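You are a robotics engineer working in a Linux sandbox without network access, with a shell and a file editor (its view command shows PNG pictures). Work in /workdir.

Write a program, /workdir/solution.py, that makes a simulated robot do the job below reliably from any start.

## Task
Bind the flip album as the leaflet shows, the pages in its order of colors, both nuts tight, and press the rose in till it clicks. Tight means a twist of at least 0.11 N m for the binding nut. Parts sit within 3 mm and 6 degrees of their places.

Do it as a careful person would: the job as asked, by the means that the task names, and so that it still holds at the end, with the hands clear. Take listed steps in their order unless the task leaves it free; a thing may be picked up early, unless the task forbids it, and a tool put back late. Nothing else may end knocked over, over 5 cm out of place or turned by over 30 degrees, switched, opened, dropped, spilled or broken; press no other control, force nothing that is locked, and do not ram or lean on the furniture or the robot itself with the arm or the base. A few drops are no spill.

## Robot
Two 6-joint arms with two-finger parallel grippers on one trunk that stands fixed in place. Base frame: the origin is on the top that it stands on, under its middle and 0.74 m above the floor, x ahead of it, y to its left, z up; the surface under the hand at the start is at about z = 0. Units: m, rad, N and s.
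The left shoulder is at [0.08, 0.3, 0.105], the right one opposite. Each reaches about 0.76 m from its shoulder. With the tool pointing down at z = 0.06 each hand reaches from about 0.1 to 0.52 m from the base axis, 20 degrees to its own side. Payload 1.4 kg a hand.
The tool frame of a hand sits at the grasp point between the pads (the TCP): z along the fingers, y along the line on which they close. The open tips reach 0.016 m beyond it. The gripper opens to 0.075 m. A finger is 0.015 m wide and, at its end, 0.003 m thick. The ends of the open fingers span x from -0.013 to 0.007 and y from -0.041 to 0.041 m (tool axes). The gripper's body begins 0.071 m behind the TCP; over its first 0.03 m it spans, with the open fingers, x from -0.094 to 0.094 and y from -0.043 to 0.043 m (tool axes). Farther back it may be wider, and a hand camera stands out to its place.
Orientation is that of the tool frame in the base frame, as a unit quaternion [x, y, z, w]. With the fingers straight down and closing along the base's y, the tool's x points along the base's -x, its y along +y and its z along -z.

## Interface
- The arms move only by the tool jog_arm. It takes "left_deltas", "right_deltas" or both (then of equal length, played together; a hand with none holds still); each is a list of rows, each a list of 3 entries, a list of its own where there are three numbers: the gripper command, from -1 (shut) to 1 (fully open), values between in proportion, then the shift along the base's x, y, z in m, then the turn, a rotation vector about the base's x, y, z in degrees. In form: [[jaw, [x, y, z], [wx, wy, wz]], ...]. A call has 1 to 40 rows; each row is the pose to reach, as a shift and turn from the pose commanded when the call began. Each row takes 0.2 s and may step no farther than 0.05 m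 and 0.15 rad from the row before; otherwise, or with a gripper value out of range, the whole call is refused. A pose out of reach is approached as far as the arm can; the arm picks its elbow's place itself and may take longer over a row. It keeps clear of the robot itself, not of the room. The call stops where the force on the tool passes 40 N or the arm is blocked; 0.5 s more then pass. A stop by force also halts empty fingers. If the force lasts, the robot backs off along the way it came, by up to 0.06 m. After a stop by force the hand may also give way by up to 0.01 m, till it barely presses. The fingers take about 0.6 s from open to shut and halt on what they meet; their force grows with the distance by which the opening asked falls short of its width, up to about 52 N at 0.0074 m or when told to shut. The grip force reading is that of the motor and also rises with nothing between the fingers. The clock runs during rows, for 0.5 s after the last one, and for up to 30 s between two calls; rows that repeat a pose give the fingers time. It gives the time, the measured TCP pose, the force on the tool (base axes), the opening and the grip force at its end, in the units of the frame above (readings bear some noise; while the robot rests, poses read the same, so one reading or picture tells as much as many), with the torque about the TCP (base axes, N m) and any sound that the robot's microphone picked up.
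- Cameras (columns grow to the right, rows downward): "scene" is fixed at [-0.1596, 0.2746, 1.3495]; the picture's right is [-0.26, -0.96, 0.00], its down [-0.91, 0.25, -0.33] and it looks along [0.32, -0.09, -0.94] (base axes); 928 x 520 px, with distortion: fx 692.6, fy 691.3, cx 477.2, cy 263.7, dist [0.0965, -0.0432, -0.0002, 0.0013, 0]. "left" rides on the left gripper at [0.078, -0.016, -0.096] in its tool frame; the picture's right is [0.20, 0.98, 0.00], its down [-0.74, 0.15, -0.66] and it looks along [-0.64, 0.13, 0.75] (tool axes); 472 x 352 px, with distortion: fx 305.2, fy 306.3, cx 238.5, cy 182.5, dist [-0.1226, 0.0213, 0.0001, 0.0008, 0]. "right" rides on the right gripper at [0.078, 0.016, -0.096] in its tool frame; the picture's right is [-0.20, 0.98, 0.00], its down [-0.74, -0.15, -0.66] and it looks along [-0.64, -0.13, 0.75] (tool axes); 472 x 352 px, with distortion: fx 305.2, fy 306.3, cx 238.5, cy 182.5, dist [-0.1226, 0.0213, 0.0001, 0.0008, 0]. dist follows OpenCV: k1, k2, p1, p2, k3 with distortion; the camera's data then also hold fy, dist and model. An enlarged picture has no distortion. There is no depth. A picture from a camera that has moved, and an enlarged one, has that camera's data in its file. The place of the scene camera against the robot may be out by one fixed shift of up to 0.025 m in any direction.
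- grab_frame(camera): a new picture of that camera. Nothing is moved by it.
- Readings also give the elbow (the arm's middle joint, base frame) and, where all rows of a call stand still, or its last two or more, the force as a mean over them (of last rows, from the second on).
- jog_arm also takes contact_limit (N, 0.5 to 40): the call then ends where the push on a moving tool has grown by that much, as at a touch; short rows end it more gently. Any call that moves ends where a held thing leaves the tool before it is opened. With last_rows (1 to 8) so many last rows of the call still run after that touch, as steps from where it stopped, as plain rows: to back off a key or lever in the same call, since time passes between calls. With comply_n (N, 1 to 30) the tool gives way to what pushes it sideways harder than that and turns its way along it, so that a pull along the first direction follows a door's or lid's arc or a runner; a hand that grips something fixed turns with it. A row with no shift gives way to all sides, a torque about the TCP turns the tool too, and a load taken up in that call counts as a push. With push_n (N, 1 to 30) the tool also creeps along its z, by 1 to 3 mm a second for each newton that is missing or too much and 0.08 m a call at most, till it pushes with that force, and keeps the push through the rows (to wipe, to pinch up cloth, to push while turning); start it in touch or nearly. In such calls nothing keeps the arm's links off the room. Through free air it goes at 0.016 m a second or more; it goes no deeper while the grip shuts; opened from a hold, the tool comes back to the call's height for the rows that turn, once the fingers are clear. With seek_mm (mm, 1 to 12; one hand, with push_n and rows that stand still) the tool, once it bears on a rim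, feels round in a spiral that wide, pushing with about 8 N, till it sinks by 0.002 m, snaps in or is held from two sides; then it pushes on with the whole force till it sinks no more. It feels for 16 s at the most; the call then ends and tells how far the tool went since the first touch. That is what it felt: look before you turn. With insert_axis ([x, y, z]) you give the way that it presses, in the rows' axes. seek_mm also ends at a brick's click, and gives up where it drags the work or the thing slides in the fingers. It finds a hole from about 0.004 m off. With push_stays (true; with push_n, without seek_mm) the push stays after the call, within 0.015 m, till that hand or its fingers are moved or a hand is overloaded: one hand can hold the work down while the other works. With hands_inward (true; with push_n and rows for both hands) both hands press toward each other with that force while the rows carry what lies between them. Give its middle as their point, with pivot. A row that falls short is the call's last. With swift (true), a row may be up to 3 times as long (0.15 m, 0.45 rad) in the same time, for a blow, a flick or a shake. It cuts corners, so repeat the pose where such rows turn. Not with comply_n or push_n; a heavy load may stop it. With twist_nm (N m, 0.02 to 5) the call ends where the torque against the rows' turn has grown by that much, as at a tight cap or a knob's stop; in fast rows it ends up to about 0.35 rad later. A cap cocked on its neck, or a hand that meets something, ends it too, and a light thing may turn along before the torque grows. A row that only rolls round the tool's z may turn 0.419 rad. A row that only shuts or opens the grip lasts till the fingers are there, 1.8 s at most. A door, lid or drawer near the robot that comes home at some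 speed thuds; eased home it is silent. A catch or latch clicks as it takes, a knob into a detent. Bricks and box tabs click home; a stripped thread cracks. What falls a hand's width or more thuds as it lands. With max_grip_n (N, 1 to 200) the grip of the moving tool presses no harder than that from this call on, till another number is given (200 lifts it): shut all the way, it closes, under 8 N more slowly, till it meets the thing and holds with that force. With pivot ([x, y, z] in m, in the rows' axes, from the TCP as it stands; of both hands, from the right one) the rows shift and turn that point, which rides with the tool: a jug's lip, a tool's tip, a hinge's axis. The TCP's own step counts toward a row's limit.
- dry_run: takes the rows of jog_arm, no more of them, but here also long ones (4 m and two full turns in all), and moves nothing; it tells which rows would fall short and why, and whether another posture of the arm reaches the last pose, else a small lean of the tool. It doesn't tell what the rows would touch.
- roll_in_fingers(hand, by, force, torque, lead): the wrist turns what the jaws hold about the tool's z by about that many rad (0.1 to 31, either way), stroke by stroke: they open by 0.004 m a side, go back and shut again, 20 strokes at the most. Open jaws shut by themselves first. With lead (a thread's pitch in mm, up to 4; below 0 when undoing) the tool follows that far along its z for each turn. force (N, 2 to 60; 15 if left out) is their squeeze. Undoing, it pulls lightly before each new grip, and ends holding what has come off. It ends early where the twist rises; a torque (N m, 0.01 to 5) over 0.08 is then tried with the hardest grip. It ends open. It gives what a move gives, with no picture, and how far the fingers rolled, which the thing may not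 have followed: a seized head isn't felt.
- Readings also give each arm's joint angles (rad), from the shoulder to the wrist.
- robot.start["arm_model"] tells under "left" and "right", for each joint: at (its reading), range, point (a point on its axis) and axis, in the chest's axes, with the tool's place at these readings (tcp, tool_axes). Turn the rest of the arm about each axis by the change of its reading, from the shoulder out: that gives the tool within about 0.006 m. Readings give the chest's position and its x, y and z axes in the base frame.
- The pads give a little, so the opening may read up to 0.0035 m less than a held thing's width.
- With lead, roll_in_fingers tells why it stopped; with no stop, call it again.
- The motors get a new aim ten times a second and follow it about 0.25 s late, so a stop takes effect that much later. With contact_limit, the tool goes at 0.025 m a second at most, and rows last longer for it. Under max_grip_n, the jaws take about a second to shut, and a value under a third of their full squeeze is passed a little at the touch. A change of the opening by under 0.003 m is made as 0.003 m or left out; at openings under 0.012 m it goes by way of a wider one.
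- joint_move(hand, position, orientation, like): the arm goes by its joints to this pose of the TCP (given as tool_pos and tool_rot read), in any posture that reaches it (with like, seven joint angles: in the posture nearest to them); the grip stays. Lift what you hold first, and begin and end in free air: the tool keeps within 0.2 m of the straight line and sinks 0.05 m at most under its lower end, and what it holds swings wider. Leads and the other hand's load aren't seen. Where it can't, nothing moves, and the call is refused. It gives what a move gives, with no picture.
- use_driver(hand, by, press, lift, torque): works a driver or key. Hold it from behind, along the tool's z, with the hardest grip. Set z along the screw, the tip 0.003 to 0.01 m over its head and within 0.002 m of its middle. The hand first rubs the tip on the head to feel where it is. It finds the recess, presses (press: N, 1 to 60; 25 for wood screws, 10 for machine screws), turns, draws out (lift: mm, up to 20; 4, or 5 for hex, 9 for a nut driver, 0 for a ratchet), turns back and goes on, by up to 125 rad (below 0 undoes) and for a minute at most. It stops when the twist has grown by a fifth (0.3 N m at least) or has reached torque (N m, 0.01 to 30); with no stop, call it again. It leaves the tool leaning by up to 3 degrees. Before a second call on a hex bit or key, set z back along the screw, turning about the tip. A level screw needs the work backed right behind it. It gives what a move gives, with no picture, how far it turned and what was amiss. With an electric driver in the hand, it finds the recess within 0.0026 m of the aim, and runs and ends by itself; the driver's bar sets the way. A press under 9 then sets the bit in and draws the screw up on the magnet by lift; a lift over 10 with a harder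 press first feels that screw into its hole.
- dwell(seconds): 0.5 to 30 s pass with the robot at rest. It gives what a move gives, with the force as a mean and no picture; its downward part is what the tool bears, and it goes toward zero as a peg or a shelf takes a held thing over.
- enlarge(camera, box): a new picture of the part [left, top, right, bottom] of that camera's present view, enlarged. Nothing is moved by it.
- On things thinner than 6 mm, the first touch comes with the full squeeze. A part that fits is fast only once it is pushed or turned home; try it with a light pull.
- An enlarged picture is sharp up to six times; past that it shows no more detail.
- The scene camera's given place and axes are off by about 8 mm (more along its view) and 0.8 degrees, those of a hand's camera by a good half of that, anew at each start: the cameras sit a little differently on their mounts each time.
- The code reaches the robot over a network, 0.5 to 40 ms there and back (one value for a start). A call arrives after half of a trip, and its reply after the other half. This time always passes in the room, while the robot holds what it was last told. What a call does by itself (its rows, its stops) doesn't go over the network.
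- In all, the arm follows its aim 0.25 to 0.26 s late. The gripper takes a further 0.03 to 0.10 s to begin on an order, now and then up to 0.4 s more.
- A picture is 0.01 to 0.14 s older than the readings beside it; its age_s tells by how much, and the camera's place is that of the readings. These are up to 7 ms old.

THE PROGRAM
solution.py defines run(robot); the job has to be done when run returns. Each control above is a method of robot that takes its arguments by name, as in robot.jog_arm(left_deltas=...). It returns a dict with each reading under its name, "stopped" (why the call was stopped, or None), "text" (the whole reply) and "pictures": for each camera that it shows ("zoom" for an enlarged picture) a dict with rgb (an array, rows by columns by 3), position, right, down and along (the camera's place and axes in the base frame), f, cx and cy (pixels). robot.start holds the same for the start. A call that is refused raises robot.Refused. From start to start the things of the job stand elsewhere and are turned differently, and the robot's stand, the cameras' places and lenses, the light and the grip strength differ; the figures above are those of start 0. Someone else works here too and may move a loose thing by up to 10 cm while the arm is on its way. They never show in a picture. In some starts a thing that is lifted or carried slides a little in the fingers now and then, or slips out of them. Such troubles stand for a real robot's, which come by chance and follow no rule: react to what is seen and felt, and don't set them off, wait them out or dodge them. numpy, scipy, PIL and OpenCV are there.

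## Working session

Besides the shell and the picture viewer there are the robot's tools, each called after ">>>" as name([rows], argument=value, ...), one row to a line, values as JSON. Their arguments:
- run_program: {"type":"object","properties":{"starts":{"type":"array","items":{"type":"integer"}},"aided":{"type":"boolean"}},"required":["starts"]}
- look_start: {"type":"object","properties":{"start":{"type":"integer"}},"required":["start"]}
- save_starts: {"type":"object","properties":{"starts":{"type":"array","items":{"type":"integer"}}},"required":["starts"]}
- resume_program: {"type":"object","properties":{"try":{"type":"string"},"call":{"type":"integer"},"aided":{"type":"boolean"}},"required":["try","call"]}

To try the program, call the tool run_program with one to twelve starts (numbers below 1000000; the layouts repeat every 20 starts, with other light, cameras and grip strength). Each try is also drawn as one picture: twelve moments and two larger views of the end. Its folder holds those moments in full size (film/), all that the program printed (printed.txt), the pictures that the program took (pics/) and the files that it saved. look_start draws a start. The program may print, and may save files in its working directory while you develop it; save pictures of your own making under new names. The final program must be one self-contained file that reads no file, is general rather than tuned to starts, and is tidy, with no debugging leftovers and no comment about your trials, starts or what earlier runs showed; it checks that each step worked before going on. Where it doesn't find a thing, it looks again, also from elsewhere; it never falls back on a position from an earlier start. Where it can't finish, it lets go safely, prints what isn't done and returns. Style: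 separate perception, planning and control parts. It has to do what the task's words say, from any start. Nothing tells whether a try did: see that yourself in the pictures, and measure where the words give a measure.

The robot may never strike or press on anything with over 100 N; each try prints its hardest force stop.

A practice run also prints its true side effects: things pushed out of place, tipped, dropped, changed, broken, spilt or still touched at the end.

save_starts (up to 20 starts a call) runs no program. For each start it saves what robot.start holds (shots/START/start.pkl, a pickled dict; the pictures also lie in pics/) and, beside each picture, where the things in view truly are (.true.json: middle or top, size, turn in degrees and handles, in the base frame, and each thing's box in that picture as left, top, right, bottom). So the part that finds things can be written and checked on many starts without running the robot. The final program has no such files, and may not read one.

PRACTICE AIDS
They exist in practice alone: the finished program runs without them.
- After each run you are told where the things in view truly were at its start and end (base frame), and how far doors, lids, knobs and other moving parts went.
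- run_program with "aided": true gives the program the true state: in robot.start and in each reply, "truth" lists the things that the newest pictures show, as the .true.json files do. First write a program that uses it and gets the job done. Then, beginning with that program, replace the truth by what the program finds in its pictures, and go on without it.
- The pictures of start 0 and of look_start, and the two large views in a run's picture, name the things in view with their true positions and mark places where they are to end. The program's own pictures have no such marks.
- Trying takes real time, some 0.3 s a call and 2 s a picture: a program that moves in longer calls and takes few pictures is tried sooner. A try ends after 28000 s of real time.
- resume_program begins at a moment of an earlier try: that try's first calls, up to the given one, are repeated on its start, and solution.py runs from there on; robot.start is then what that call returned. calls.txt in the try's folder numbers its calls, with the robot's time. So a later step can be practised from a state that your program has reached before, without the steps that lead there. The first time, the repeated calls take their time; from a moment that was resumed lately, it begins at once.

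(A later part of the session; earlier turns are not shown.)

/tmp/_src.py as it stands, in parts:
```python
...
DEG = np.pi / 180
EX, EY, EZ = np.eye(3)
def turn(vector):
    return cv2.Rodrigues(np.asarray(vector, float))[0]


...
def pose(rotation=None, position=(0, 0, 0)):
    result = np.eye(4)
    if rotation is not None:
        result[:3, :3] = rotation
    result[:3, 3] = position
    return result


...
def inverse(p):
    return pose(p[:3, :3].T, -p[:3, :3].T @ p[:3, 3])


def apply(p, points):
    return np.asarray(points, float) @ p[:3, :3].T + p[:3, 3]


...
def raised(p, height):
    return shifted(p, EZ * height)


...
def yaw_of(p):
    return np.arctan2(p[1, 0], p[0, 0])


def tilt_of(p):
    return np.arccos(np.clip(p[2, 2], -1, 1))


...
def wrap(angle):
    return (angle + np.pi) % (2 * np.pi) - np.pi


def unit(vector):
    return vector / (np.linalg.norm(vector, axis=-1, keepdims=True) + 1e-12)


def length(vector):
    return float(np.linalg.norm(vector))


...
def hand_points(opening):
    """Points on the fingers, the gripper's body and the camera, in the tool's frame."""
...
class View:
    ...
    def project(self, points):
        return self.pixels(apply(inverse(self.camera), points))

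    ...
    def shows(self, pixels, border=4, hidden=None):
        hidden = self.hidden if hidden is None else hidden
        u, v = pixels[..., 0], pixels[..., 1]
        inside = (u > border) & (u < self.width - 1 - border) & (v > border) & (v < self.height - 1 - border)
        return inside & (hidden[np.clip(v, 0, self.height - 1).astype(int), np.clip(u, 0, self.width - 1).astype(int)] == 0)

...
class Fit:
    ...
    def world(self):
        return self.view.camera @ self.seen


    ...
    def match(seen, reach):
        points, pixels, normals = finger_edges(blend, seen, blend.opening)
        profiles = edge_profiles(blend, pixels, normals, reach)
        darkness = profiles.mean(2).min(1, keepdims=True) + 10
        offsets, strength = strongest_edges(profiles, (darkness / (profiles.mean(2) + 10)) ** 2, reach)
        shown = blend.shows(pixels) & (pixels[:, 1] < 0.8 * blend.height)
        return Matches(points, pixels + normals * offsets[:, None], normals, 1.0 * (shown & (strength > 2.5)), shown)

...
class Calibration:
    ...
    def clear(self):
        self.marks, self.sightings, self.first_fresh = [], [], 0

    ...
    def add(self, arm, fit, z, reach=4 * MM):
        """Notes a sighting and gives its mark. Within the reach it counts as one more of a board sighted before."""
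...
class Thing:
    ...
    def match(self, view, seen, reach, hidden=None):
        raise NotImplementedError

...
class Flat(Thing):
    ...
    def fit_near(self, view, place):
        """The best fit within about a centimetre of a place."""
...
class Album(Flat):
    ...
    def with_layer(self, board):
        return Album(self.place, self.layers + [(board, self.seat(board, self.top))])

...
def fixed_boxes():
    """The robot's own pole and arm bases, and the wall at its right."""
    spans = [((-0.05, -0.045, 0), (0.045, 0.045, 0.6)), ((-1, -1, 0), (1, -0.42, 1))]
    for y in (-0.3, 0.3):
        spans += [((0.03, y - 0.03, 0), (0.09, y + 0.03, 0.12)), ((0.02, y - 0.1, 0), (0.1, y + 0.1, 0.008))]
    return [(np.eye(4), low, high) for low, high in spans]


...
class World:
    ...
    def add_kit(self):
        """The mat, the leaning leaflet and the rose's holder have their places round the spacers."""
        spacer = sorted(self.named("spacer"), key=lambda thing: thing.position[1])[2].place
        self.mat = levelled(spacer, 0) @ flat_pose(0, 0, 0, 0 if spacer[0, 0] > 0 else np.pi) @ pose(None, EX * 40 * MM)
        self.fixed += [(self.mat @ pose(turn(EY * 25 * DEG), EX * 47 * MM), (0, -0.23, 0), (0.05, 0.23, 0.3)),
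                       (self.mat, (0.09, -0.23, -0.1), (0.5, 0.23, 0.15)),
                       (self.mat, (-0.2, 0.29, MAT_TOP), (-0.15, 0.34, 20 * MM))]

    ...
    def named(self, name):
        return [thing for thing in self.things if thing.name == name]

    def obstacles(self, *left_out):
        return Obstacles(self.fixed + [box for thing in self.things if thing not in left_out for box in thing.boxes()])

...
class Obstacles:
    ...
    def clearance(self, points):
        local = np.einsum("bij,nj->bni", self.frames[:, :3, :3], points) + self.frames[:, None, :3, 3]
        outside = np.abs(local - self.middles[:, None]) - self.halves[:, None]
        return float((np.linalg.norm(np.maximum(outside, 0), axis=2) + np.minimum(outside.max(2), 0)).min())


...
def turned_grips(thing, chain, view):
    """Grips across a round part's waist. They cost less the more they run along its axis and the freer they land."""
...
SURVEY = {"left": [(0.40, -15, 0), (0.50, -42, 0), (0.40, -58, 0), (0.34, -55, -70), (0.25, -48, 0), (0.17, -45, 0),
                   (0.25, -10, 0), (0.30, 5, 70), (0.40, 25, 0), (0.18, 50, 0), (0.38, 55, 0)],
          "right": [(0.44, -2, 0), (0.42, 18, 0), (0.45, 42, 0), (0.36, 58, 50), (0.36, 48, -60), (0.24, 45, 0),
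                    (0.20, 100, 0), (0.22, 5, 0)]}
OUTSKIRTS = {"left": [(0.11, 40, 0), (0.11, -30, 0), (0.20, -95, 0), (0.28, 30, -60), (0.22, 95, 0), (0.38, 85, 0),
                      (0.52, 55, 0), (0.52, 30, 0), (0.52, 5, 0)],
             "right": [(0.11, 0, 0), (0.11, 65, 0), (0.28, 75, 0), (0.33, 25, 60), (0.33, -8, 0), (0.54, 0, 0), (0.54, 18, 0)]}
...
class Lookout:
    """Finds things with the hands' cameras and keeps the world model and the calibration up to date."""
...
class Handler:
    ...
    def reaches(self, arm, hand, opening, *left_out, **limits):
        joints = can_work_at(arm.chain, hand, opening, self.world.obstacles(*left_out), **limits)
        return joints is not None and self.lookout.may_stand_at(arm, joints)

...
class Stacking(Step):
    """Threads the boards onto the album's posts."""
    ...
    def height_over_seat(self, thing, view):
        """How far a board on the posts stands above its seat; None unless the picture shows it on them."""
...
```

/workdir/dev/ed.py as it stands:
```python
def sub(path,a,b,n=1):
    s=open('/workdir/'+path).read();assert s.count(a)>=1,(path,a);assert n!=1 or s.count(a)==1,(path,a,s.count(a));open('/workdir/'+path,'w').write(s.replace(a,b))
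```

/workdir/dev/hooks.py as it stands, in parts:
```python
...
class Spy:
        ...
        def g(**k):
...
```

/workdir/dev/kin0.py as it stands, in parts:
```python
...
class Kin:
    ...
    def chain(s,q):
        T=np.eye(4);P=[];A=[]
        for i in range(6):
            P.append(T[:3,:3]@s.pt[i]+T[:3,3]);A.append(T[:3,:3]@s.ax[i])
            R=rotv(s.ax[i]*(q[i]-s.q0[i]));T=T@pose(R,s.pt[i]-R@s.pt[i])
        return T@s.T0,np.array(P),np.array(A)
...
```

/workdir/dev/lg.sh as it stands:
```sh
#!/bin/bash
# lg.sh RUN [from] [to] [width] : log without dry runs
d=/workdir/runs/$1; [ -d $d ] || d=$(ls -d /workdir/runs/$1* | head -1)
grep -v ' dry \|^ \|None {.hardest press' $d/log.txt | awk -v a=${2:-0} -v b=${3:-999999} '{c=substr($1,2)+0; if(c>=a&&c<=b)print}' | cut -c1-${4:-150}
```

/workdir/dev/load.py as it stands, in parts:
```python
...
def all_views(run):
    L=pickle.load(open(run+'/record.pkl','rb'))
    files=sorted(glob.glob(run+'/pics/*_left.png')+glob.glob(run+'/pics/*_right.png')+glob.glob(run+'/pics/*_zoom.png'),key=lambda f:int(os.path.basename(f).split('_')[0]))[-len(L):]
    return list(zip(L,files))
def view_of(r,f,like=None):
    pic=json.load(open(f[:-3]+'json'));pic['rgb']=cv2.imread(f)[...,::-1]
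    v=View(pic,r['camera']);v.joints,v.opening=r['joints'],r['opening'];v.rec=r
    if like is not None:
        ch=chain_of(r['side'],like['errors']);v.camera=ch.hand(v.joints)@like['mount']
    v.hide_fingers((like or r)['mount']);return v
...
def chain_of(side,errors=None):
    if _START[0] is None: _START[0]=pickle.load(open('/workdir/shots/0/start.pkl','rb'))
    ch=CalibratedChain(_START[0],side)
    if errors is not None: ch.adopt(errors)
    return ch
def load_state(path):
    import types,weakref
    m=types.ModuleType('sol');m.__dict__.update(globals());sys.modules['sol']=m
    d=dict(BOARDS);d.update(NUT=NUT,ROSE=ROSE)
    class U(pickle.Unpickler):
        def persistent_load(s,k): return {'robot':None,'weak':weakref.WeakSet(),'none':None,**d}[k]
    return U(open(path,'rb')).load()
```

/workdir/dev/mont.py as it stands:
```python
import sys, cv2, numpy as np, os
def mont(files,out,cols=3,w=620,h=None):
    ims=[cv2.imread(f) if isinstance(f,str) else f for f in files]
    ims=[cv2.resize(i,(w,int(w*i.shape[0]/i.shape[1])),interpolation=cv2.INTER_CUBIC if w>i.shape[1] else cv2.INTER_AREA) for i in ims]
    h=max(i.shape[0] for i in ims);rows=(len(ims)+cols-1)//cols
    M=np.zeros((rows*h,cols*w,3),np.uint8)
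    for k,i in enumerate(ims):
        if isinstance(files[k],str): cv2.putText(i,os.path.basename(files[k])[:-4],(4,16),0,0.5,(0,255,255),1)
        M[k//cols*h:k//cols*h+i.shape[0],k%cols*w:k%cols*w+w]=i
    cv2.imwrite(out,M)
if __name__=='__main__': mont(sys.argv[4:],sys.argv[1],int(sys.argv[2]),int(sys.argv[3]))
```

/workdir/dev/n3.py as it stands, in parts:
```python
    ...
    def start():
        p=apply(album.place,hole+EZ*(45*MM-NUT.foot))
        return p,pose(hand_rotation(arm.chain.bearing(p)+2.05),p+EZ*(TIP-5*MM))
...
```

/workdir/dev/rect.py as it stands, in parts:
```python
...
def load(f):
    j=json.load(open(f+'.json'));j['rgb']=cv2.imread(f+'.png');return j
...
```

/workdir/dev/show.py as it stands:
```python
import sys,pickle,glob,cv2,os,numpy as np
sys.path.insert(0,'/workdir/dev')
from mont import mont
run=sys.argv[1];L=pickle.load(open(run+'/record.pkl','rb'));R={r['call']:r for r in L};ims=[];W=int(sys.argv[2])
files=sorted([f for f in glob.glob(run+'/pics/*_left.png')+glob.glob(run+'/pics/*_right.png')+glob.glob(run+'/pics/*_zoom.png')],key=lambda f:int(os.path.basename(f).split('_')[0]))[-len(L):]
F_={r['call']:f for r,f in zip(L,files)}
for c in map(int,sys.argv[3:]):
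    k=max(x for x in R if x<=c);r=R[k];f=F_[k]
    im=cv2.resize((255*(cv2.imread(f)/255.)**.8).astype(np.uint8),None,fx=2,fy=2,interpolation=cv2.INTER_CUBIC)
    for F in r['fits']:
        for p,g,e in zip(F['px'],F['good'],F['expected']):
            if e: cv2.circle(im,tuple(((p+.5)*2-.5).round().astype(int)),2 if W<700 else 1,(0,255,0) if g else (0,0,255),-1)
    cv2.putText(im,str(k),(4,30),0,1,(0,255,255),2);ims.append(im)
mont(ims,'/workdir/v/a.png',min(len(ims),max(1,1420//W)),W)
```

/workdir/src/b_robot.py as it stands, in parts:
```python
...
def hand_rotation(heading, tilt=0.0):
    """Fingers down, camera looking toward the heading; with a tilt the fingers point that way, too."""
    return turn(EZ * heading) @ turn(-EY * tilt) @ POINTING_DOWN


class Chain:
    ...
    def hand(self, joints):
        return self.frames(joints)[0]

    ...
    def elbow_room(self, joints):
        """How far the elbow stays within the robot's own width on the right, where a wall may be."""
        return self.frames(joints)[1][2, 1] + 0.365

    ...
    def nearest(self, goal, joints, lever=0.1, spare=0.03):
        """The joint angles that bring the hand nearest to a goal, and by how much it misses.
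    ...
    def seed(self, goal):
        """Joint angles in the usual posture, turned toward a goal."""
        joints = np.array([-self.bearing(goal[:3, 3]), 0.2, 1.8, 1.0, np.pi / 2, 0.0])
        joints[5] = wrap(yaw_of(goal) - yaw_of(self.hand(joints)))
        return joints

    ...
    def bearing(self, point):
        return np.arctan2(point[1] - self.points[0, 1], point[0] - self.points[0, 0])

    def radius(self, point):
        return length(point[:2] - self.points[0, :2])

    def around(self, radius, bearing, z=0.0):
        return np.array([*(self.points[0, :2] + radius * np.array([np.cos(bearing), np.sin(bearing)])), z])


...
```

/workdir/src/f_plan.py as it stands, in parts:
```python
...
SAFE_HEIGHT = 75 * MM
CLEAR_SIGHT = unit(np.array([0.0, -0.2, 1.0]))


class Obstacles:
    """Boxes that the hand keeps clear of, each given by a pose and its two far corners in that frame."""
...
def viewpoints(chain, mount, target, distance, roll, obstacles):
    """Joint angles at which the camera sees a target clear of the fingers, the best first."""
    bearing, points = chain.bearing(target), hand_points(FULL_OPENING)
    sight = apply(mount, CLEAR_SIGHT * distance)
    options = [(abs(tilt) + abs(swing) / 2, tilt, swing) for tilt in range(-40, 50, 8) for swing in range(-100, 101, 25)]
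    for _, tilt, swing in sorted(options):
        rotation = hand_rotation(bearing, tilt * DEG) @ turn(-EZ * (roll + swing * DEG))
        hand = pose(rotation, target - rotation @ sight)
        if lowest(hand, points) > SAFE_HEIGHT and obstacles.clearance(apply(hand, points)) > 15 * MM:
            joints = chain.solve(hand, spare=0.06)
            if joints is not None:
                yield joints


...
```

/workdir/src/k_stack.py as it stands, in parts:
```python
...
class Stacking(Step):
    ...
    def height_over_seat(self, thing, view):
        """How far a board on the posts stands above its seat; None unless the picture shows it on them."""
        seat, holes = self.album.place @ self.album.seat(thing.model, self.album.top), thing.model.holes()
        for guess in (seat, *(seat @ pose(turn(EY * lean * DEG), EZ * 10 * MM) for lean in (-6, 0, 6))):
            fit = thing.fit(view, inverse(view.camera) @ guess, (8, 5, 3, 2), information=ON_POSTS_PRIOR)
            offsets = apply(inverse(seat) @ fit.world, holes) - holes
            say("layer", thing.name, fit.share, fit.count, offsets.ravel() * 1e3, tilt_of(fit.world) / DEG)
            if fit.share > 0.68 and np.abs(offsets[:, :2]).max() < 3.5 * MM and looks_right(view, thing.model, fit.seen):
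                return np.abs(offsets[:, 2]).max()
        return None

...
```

```bash
cd /workdir; cat > /tmp/t.py <<'EOF'
exec(open('/workdir/dev/load.py').read())
for s in('left','right'):
    ch=chain_of(s);print(s,ch.axes.round(2).tolist(),ch.low,ch.high,ch.rest)
for k in (1,5,9,15):
    st=pickle.load(open('/workdir/shots/%d/start.pkl'%k,'rb'))
    print(k,[np.round(st['arm_model'][s]['axis'][0],2).tolist() for s in('left','right')],[np.round(st['arm_model'][s]['axis'][-1],2).tolist() for s in('left','right')])
EOF
python3 /tmp/t.py; grep -n "joints\[0\]\|middle\[0\]\|joints\[5\]\|\.joints\[" src/*.py
```

```text
left [[0.0, 0.0, -1.0], [0.01, 1.0, 0.0], [0.01, 1.0, 0.0], [0.01, 1.0, 0.0], [1.0, -0.01, -0.01], [0.01, 0.01, 1.0]] [-2.58 -1.54  0.03 -1.54  0.03 -2.06] [3.02 2.06 3.05 1.49 3.11 2.06] [0.01 0.43 1.3  1.41 1.56 0.01]
right [[0.0, 0.0, 1.0], [-0.01, 1.0, 0.0], [-0.01, 1.0, 0.0], [-0.01, 1.0, 0.0], [-1.0, -0.01, 0.02], [-0.02, 0.01, -1.0]] [-2.58 -1.54  0.03 -1.54  0.03 -2.06] [3.02 2.06 3.05 1.49 3.11 2.06] [ 0.01  0.44  1.29  1.43  1.56 -0.01]
1 [[0.0, 0.0, -1.0], [0.0, 0.0, 1.0]] [[0.01, 0.0, 1.0], [-0.02, 0.01, -1.0]]
5 [[0.0, 0.0, -1.0], [0.0, 0.0, 1.0]] [[0.01, 0.01, 1.0], [-0.02, 0.01, -1.0]]
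9 [[0.0, 0.0, -1.0], [0.0, 0.0, 1.0]] [[0.0, 0.01, 1.0], [-0.02, 0.01, -1.0]]
15 [[0.0, 0.0, -1.0], [0.0, 0.0, 1.0]] [[0.01, 0.01, 1.0], [-0.03, 0.01, -1.0]]
src/b_robot.py:109:        joints[5] = wrap(yaw_of(goal) - yaw_of(self.hand(joints)))
src/f_plan.py:79:        over = chain.nearest(pose(chain.hand(middle)[:3, :3], chain.around(0.27, -middle[0], 0.13)), middle, 0.02)[0]
```

```bash
cd /workdir; cat > /tmp/e.py <<'EOF'
exec(open('/workdir/dev/ed.py').read())
sub('src/b_robot.py','''        joints = np.array([-self.bearing(goal[:3, 3]), 0.2, 1.8, 1.0, np.pi / 2, 0.0])
        joints[5] = wrap(yaw_of(goal) - yaw_of(self.hand(joints)))''','''        joints = np.array([self.bearing(goal[:3, 3]) * self.axes[0, 2], 0.2, 1.8, 1.0, np.pi / 2, 0.0])
        joints[5] = wrap(yaw_of(goal) - yaw_of(self.hand(joints))) * self.axes[5, 2]''')
sub('src/f_plan.py','chain.around(0.27, -middle[0], 0.13)','chain.around(0.27, middle[0] * chain.axes[0, 2], 0.13)')
EOF
python3 /tmp/e.py
cat > /tmp/t.py <<'EOF'
exec(open('/workdir/dev/load.py').read())
ch=chain_of('right')
for p in [(0.02,-0.11),(0.09,-0.11),(0.10,-0.17),(0.10,-0.03),(0.14,-0.14),(0.18,-0.18),(0.05,-0.17)]:
    p=np.array([*p,0.013]);b=ch.bearing(p);o=[]
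    for tilt in(-30,-15,0,15):
        h=pose(hand_rotation(b,tilt*DEG),p)
        j,m=ch.nearest(h,ch.seed(h),spare=.05)
        j2,m2=ch.nearest(raised(h,.07),j,spare=.05)
        o.append('t%d m%.0f el%d up(m%.0f el%d)'%(tilt,m*1e3,ch.elbow_room(j)*1e3,m2*1e3,ch.elbow_room(j2)*1e3))
    print(p[:2],'r%.3f b%d'%(ch.radius(p),b/DEG),o)
run='/workdir/runs/039_start1'
job=load_state(run+'/'+sorted(os.listdir(run),key=lambda f:(not f.startswith('state_'),len(f),f))[1])
for arm in job.arms[1:]:
    for name,T in (('S',SURVEY[arm.side]),('O',OUTSKIRTS[arm.side]),('X',[(r,b,0) for r in(.12,.16,.2,.24,.28) for b in(60,80,100,115)])):
        out=[]
        for r,b,roll in T:
            t=arm.chain.around(r,b*DEG,.01)
            js=list(itertools.islice(viewpoints(arm.chain,arm.mount,t,.27,roll*DEG,Obstacles(fixed_boxes())),1))
            if js:
                h=arm.chain.hand(js[0]);out.append('%s tilt%d roll%d el%d'%((r,b,roll),180-tilt_of(h)/DEG,js[0][5]/DEG,arm.chain.elbow_room(js[0])*1e3))
            else: out.append('%s NONE'%((r,b,roll),))
        print(arm.side,name,out)
EOF
python3 /tmp/t.py
```

```text
[ 0.02 -0.11] r0.194 b101 ['t-30 m0 el204 up(m12 el154)', 't-15 m0 el144 up(m0 el118)', 't0 m0 el78 up(m0 el54)', 't15 m0 el8 up(m0 el-10)']
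[ 0.09 -0.11] r0.193 b81 ['t-30 m0 el204 up(m12 el153)', 't-15 m0 el143 up(m0 el117)', 't0 m0 el76 up(m0 el52)', 't15 m0 el6 up(m0 el-13)']
[ 0.1  -0.17] r0.136 b72 ['t-30 m0 el158 up(m6 el114)', 't-15 m0 el91 up(m0 el61)', 't0 m0 el17 up(m0 el-2)', 't15 m0 el-56 up(m0 el-65)']
[ 0.1  -0.03] r0.273 b81 ['t-30 m2 el257 up(m24 el198)', 't-15 m0 el210 up(m0 el192)', 't0 m0 el151 up(m0 el132)', 't15 m0 el91 up(m0 el68)']
[ 0.14 -0.14] r0.179 b63 ['t-30 m0 el182 up(m10 el137)', 't-15 m0 el125 up(m0 el100)', 't0 m0 el62 up(m0 el41)', 't15 m0 el-2 up(m0 el-18)']
[ 0.18 -0.18] r0.170 b45 ['t-30 m0 el152 up(m9 el118)', 't-15 m0 el106 up(m0 el86)', 't0 m0 el56 up(m0 el39)', 't15 m0 el3 up(m0 el-7)']
[ 0.05 -0.17] r0.131 b94 ['t-30 m0 el157 up(m6 el111)', 't-15 m0 el86 up(m0 el56)', 't0 m0 el9 up(m0 el-11)', 't15 m0 el-68 up(m0 el-76)']
right S ['(0.44, -2, 0) tilt7 roll-5 el64', '(0.42, 18, 0) tilt7 roll-5 el106', '(0.45, 42, 0) tilt7 roll-5 el169', '(0.36, 58, 50) tilt8 roll-55 el109', '(0.36, 48, -60) tilt7 roll53 el115', '(0.24, 45, 0) tilt7 roll-4 el22', '(0.2, 100, 0) NONE', '(0.22, 5, 0) tilt7 roll-3 el56']
right O ['(0.11, 0, 0) NONE', '(0.11, 65, 0) NONE', '(0.28, 75, 0) tilt7 roll-81 el34', '(0.33, 25, 60) tilt7 roll-65 el75', '(0.33, -8, 0) tilt8 roll-4 el63', '(0.54, 0, 0) tilt15 roll-5 el69', '(0.54, 18, 0) tilt15 roll-5 el130']
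right X ['(0.12, 60, 0) NONE', '(0.12, 80, 0) NONE', '(0.12, 100, 0) NONE', '(0.12, 115, 0) NONE', '(0.16, 60, 0) NONE', '(0.16, 80, 0) NONE', '(0.16, 100, 0) NONE', '(0.16, 115, 0) NONE', '(0.2, 60, 0) NONE', '(0.2, 80, 0) NONE', '(0.2, 100, 0) NONE', '(0.2, 115, 0) NONE', '(0.24, 60, 0) tilt7 roll20 el15', '(0.24, 80, 0) NONE', '(0.24, 100, 0) NONE', '(0.24, 115, 0) NONE', '(0.28, 60, 0) tilt7 roll-4 el46', '(0.28, 80, 0) tilt7 roll-81 el33', '(0.28, 100, 0) NONE', '(0.28, 115, 0) NONE']
```

```bash
cd /workdir; cat > /tmp/t.py <<'EOF'
exec(open('/workdir/dev/load.py').read())
run='/workdir/runs/039_start1'
job=load_state(run+'/'+sorted(os.listdir(run),key=lambda f:(not f.startswith('state_'),len(f),f))[1])
for arm in job.arms:
  s=1 if arm.side=='right' else -1
  for d in(.27,.23,.2,.18):
        out=[]
        for r,b in [(r,b*s) for r in(.11,.16,.2,.26) for b in(20,60,80,100)]:
            t=arm.chain.around(r,b*DEG,.01)
            js=list(itertools.islice(viewpoints(arm.chain,arm.mount,t,d,0,Obstacles(fixed_boxes())),1))
            if js:
                h=arm.chain.hand(js[0]);out.append('%s:t%d r%d e%d'%((r,b),180-tilt_of(h)/DEG,js[0][5]/DEG,min(arm.chain.elbow_room(js[0])*1e3,99)))
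            else: out.append('%s:-'%((r,b),))
        print(arm.side,d,' '.join(out).replace(', ',','))
EOF
python3 /tmp/t.py
```

```text
left 0.27 (0.11,-20):- (0.11,-60):- (0.11,-80):- (0.11,-100):- (0.16,-20):t16 r64 e99 (0.16,-60):t16 r64 e99 (0.16,-80):t16 r38 e99 (0.16,-100):t16 r37 e99 (0.2,-20):t7 r6 e99 (0.2,-60):t7 r6 e99 (0.2,-80):t7 r6 e99 (0.2,-100):t7 r6 e99 (0.26,-20):t0 r5 e99 (0.26,-60):t0 r4 e99 (0.26,-80):t15 r5 e99 (0.26,-100):t15 r5 e99
left 0.23 (0.11,-20):- (0.11,-60):- (0.11,-80):- (0.11,-100):- (0.16,-20):t0 r4 e99 (0.16,-60):t0 r4 e99 (0.16,-80):t0 r4 e99 (0.16,-100):t0 r4 e99 (0.2,-20):t0 r4 e99 (0.2,-60):t0 r4 e99 (0.2,-80):t7 r4 e99 (0.2,-100):t7 r4 e99 (0.26,-20):t0 r4 e99 (0.26,-60):t0 r4 e99 (0.26,-80):t7 r-44 e99 (0.26,-100):-
left 0.2 (0.11,-20):- (0.11,-60):- (0.11,-80):- (0.11,-100):- (0.16,-20):- (0.16,-60):- (0.16,-80):- (0.16,-100):- (0.2,-20):- (0.2,-60):- (0.2,-80):- (0.2,-100):- (0.26,-20):- (0.26,-60):- (0.26,-80):- (0.26,-100):-
left 0.18 (0.11,-20):- (0.11,-60):- (0.11,-80):- (0.11,-100):- (0.16,-20):- (0.16,-60):- (0.16,-80):- (0.16,-100):- (0.2,-20):- (0.2,-60):- (0.2,-80):- (0.2,-100):- (0.26,-20):- (0.26,-60):- (0.26,-80):- (0.26,-100):-
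right 0.27 (0.11,20):- (0.11,60):- (0.11,80):- (0.11,100):- (0.16,20):t16 r90 e17 (0.16,60):- (0.16,80):- (0.16,100):- (0.2,20):t7 r-3 e29 (0.2,60):- (0.2,80):- (0.2,100):- (0.26,20):t7 r-4 e51 (0.26,60):t7 r-4 e29 (0.26,80):t8 r-55 e16 (0.26,100):-
right 0.23 (0.11,20):- (0.11,60):- (0.11,80):- (0.11,100):- (0.16,20):t0 r-5 e41 (0.16,60):t7 r-5 e46 (0.16,80):t7 r39 e40 (0.16,100):- (0.2,20):t0 r-5 e56 (0.2,60):t0 r-5 e39 (0.2,80):t0 r-51 e23 (0.2,100):- (0.26,20):t0 r-5 e77 (0.26,60):t0 r-5 e92 (0.26,80):- (0.26,100):-
right 0.2 (0.11,20):- (0.11,60):- (0.11,80):- (0.11,100):- (0.16,20):- (0.16,60):- (0.16,80):- (0.16,100):- (0.2,20):- (0.2,60):- (0.2,80):- (0.2,100):- (0.26,20):- (0.26,60):- (0.26,80):- (0.26,100):-
right 0.18 (0.11,20):- (0.11,60):- (0.11,80):- (0.11,100):- (0.16,20):- (0.16,60):- (0.16,80):- (0.16,100):- (0.2,20):- (0.2,60):- (0.2,80):- (0.2,100):- (0.26,20):- (0.26,60):- (0.26,80):- (0.26,100):-
```

```bash
cd /workdir; cat > /tmp/e.py <<'EOF'
exec(open('/workdir/dev/ed.py').read())
sub('src/f_plan.py','''    sight = apply(mount, CLEAR_SIGHT * distance)
    options = [(abs(tilt) + abs(swing) / 2, tilt, swing) for tilt in range(-40, 50, 8) for swing in range(-100, 101, 25)]
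    for _, tilt, swing in sorted(options):
        rotation = hand_rotation(bearing, tilt * DEG) @ turn(-EZ * (roll + swing * DEG))
        hand = pose(rotation, target - rotation @ sight)
''','''    options = [(abs(tilt) + abs(swing) / 2 + penalty, tilt, swing, aside, nearer)
               for tilt in range(-40, 50, 8) for swing in range(-100, 101, 25)
               for aside, nearer, penalty in ((0, 0, 0), (0, 0.04, 25), (-0.45, 0.01, 45), (0.45, 0.01, 45))]
    for _, tilt, swing, aside, nearer in sorted(options):
        rotation = hand_rotation(bearing, tilt * DEG) @ turn(-EZ * (roll + swing * DEG))
        hand = pose(rotation, target - rotation @ apply(mount, unit(np.array([aside, -0.2, 1])) * (distance - nearer)))
''')
sub('src/f_plan.py','''CLEAR_SIGHT = unit(np.array([0.0, -0.2, 1.0]))
''','')
EOF
python3 /tmp/e.py; grep -n CLEAR_SIGHT src/*.py; sed -i 's/for d in(.27,.23,.2,.18)/for d in(.27,)/' /tmp/t.py; time python3 /tmp/t.py
```

```text
left 0.27 (0.11,-20):t0 r42 e99 (0.11,-60):t0 r41 e99 (0.11,-80):t0 r41 e99 (0.11,-100):t0 r41 e99 (0.16,-20):t0 r4 e99 (0.16,-60):t0 r4 e99 (0.16,-80):t0 r4 e99 (0.16,-100):t0 r4 e99 (0.2,-20):t7 r6 e99 (0.2,-60):t7 r6 e99 (0.2,-80):t7 r6 e99 (0.2,-100):t7 r6 e99 (0.26,-20):t0 r5 e99 (0.26,-60):t0 r4 e99 (0.26,-80):t15 r5 e99 (0.26,-100):t15 r5 e99
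right 0.27 (0.11,20):t7 r23 e45 (0.11,60):t0 r-63 e30 (0.11,80):t0 r-77 e16 (0.11,100):t0 r29 e16 (0.16,20):t0 r-5 e41 (0.16,60):t7 r-5 e46 (0.16,80):t0 r-39 e16 (0.16,100):t0 r22 e42 (0.2,20):t7 r-3 e29 (0.2,60):t0 r-5 e39 (0.2,80):t0 r-33 e40 (0.2,100):t0 r-33 e33 (0.26,20):t7 r-4 e51 (0.26,60):t7 r-4 e29 (0.26,80):t8 r-55 e16 (0.26,100):-
real	0m2.615s
user	0m2.746s
sys	0m0.044s
```

```bash
cd /workdir; cat > dev/cover.py <<'EOF'
exec(open('/workdir/dev/load.py').read())
run='/workdir/runs/039_start1'
job=load_state(run+'/'+sorted(os.listdir(run),key=lambda f:(not f.startswith('state_'),len(f),f))[1])
L=all_views(run)
base={s:view_of(*[x for x in L if x[0]['side']==s and 'zoom' not in x[1]][1]) for s in('left','right')}
import copy
def views(T):
  V=[]
  for arm in job.arms:
    for r,b,roll in T[arm.side]:
        t=arm.chain.around(r,b*DEG,.01)
        js=list(itertools.islice(viewpoints(arm.chain,arm.mount,t,.27,roll*DEG,Obstacles(fixed_boxes())),1))
        if js:
            v=copy.copy(base[arm.side]);v.camera=arm.chain.hand(js[0])@arm.mount;V.append(v)
        else: print('none',arm.side,r,b)
  return V
S,O=views(SURVEY),views(OUTSKIRTS)
def cnt(V,p):
    p=np.array(p,float);n=0
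    for v in V:
        P=np.array([p+d for d in((0,0,0),(.015,0,0),(-.015,0,0),(0,.015,0),(0,-.015,0))])
        q=apply(inverse(v.camera),P)
        n+=bool((q[:,2]>.05).all() and (np.abs(q[:,:2]/q[:,2:]).max()<1) and v.shows(v.project(P)).all() and length(q[0])<.42)
    return n
print('     '+' '.join('%3d'%round(y*100) for y in np.arange(.8,-.45,-.05)))
for x in np.arange(.6,-.06,-.05):
    print('%5.2f'%x+' '.join('%3s'%('%d%s'%(cnt(S,(x,y,.015)),'+' if cnt(O,(x,y,.015)) else ' ')) for y in np.arange(.8,-.45,-.05)))
EOF
python3 dev/cover.py
```

```text
      80  75  70  65  60  55  50  45  40  35  30  25  20  15  10   5   0  -5 -10 -15 -20 -25 -30 -35 -40
 0.60 0   0   0+  0+  0+  1+  1+  0+  1+  1+  0+  0+  1+  1   2+  1+  0   0   3+  3+  1+  0+  1+  2+  1+
 0.55 0   0   0+  0+  1+  1+  1+  0+  1+  3+  1+  0+  1+  1   2   2+  0+  1+  3+  4+  2+  0+  2+  2+  0+
 0.50 0   0   0+  0+  2+  2+  1+  1+  1+  3+  3+  3   2   3   2   4   4+  3+  4+  4+  2+  1+  2   2+  0+
 0.45 0+  0+  0+  0+  0+  2+  2+  2+  1+  2+  4+  4   3   2   3   5   7+  3+  4+  4+  3+  4+  3   3+  1+
 0.40 0+  1+  2+  1+  0+  1+  4   3+  3+  2+  4   4   3   2   4   8   7+  8+  5+  4+  2+  4+  2+  1+  1+
 0.35 0+  1+  2+  2+  1+  3+  3+  3+  3+  2+  3+  5+  3+  3   3+  8+  9+  8+  6+  2+  2+  3+  2+  0+  0+
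 0.30 1+  1+  1+  1   2+  3+  2+  1+  2+  3+  3+  4+  2+  4+  6+  7+  8+  6+  5+  4+  3+  3+  1+  0+  1+
 0.25 0+  0+  0+  1+  2   2   1+  1+  1+  3+  4+  3+  4+  4+  5+  6+  5+  6+  5+  4+  3+  2+  2+  1   1+
 0.20 0+  0+  0+  1+  2+  1+  1+  2   2   2+  2+  2+  3   3+  4+  1+  3+  3+  4+  4+  1+  1+  1+  1+  1+
 0.15 1+  1+  1   1+  1   0+  1+  2+  2+  0+  1+  1+  1+  3+  3+  3   3+  7+  5+  4+  1+  1+  0+  0+  0 
 0.10 1+  1+  0+  0+  0+  0   1+  1   1+  0+  0   0+  1+  1+  3+  4+  4+  4+  2   1   0+  0+  0+  0   0 
 0.05 0+  0+  0+  1+  1+  1+  1+  1+  0   0   0   0   0   1+  2+  4+  0+  0+  0   1+  0+  0   0   0   0 
-0.00 0   0   0+  0+  0+  0+  0+  0+  0   0   0   0   0   0+  0+  1+  0+  0+  1   1   0   0   0   0   0 
-0.05 0   0   0+  0+  0+  0   0+  0+  0   0   0   0   0   0+  0+  0   0   1   0   0   0   0   0   0   0 
```

```bash
cd /workdir; cat > dev/layers.py <<'EOF'
exec(open('/workdir/dev/load.py').read())
import re
OUT=[]
def say(*a): OUT.append(a)
for run in sys.argv[1:]:
    run='/workdir/runs/'+run
    log=open(run+'/log.txt').read().split('\n');L=all_views(run)
    states=sorted(int(f[6:-4]) for f in os.listdir(run) if f.startswith('state_'))
    res=[];done=set()
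    for l in log:
        m=re.match(r'c(\d+) layer (\w+)',l)
        if not m or int(m[1]) in done: continue
        c=int(m[1]);done.add(c);job=load_state(run+'/state_%d.pkl'%max(s for s in states if s<c))
        r,f=[x for x in L if x[0]['call']<=c][-1];v=view_of(r,f)
        st=Stacking(job.work);thing=job.work.world.named(m[2])[0]
        exp=st.album.with_layer(thing.model)
        F=[x for x in r['fits'] if x['name'].startswith('Album')]
        exp.place=v.camera@max(F,key=lambda x:x['share'])['seen']
        fit=exp.fit_near(v,exp.place);st.album.place=fit.world
        OUT.clear();h=st.height_over_seat(thing,v)
        res.append('%s%d:%s'%(m[2][:2],c,'%.1f'%(h*1e3) if h is not None else 'NONE(%.2f %s)'%(OUT[0][2],OUT[0][4].round(1))))
    print(run[-8:],' '.join(res))
EOF
(python3 dev/layers.py 039_start1 039_start2 039_start3 039_start4 039_start0 039_start6 > /tmp/a.txt 2>&1 &  python3 dev/layers.py 039_start7 039_start8 039_start9 039_start10 039_start11 >/tmp/b.txt 2>&1; wait; cat /tmp/a.txt /tmp/b.txt)
```

```text
9_start1 sp128:1.1 pi154:0.7 sp180:0.5 ye205:0.4 sp232:0.9 gr282:0.4 sp308:1.3 bl335:0.1 sp362:0.3 pu393:0.1 fr416:0.1
9_start2 sp136:0.7 sp147:0.5 pi173:0.5 sp199:1.0 ye238:0.2 sp267:2.2 gr298:0.1 sp323:1.3 bl347:0.0 sp385:1.0 pu412:0.0 fr438:0.1
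9_start3 sp149:0.6 sp160:0.8 sp171:0.3 pi208:0.3 sp241:0.4 ye267:0.4 sp293:1.6 gr323:0.2 sp350:1.6 bl372:0.2 sp398:0.8 pu417:NONE(0.19 [-0.7 -0.9  1.5 -0.7  0.2  0.2]) pu516:0.2 fr542:0.0
9_start4 sp210:0.7 pi245:0.4 sp271:1.8 ye297:0.4 sp330:20.7 sp342:0.6 gr371:0.1 sp395:1.1 bl422:0.0 sp450:NONE(0.64 [-0.5  0.6  0.4 -0.6 -1.   0.2])
9_start0 sp223:0.3 pi254:0.2 sp287:1.3 ye312:0.5 sp339:1.5 gr369:0.0 sp392:2.8 bl421:0.1 sp446:1.4 pu471:0.1 fr498:0.1
9_start6 sp139:0.8 pi161:0.5 sp190:2.4 ye218:0.1 sp243:2.6 gr271:0.1 sp296:2.2 sp307:1.5 bl329:0.0 sp356:1.9 pu385:0.1 fr409:0.1
9_start7 sp131:0.5 pi155:0.4 sp181:1.9 ye210:0.1 sp234:1.5 gr258:0.1 sp282:2.2 bl307:0.0 sp336:0.7 pu358:0.1 fr384:0.1
9_start8 sp163:1.2 sp176:1.4 sp187:1.0
9_start9 sp136:0.2 pi179:0.3 sp212:0.4 ye234:0.3 sp258:0.2 gr286:0.3 sp311:0.8 bl337:0.0 sp362:0.8 pu414:0.1 fr436:0.1
_start10 sp136:0.1 pi171:0.3 sp200:0.9 ye224:0.6 sp250:1.2 gr292:0.2 sp323:2.3 bl348:0.2 sp373:0.8 pu423:0.1 fr461:0.2
_start11 sp202:0.4 pi232:0.4 sp266:0.1 ye293:0.2 sp315:1.1 gr341:0.1 sp363:1.5 bl385:0.2 sp407:0.4 pu431:0.1 fr455:0.2
```

```bash
cd /workdir; sed -i 's/if fit.share > 0.68 and np.abs(offsets/if fit.share > 0.58 and np.abs(offsets/' src/k_stack.py; dev/lg.sh 039_start9 874 1000 140 | head -24; echo; dev/lg.sh 039_start3 1010 9999 140 | head -20; ls runs/039_start3/state_* | tail -3
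```

```text
c874 grip rose 149.9 0.0214 14.1 (-2.2 1.4 -1.0 | -0.3 -0.5 0.1)
c876 held 0.4386 24 (-2.6 0.7 -1.2 | 0.5 -9.7 0.0)
c876 held 0.5944 34 (-2.4 1.0 -1.8 | 1.3 -1.2 -0.0)
c876    moved (-5.7 1.4 -0.7 | 1.3 -1.2 -0.0)
c877 rearrange rose left [0.24 0.58 0.012] 146.6 106.6
c881 held 0.6005 35 (4.7 -0.6 -1.7 | -0.6 -0.3 0.0)
c881 held 0.6289 36 (4.9 -0.6 -1.8 | -0.5 -0.3 0.0)
c881    moved (0.0 0.1 0.0 | -0.5 -0.3 0.0)
c895 close rose 0.7143 28 0.7574 [0.2303 0.597 0.0075] 31.91 -2.976
c896 close rose 0.3125 10 0.6459 [0.285 0.542 0.043] 25.21 32.1
c903 close rose 0.8 26 0.6877 [0.235 0.6066 -0.0035] 30.97 -14.08
c943 close rose 0.8417 49 0.6079 [0.6867 0.3042 0.0372] 16.01 26.02
c943 final album [0.274, 0.214] -118 t0 |  nut (-45 20) z49 rel 240 t0 |  nut (46 21) z49 rel 96 t0
c951 Traceback (most recent call last):

c1010    press 30 {} [-4.4 -1.5 29.3] 61.57 []
c1019 close rose 0.7325 51 0.8393 [0.2004 0.1689 0.0094] 177.7 1.213
c1019 final album [0.262, 0.168] -130 t0 |  nut (-44 20) z49 rel 194 t0 |  nut (45 19) z49 rel 118 t0
c1023 Traceback (most recent call last):
runs/039_start3/state_897.pkl
runs/039_start3/state_912.pkl
runs/039_start3/state_95.pkl
```

```bash
cd /workdir; cat > /tmp/t.py <<'EOF'
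exec(open('/workdir/dev/load.py').read())
def say(*a): pass
job=load_state('/workdir/runs/039_start3/state_912.pkl')
w=job.work;W=w.world;W.mat=np.eye(4);W.add_kit.__func__
arm=w.arm;H=w.handler;Lookout.may_stand_at=lambda s,a,j:True
rose=W.named('rose')[0];rose.place=pose(turn(EY*177.7*DEG),(0.2004,0.1689,0.0142))
print(w.album.place[:3,3],yaw_of(w.album.place)/DEG,apply(inverse(w.album.place),rose.position)*1e3,rose.bottom)
G=turned_grips(rose,arm.chain,None);ob=W.obstacles(rose)
cl=np.array([ob.clearance(apply(rose.place@g.hand,hand_points(g.opening))) for g in G])
print(len(G),np.sort(cl)[-10:]*1e3)
ok=[g for g in G if H.reaches(arm,rose.place@g.hand,g.opening,rose,lift=.03,room=g.room)];print(len(ok))
EOF
python3 /tmp/t.py; python3 dev/show.py runs/039_start3 700 1018 1019
```

```text
[0.26 0.17 0.01] -128.50503411775964 [ 39.28 -43.78   8.2 ] 0.0059656540838890736
578 [-2.43 -2.13 -2.   -1.99 -1.92 -1.76 -0.76 -0.73  0.24  0.86]
0
```

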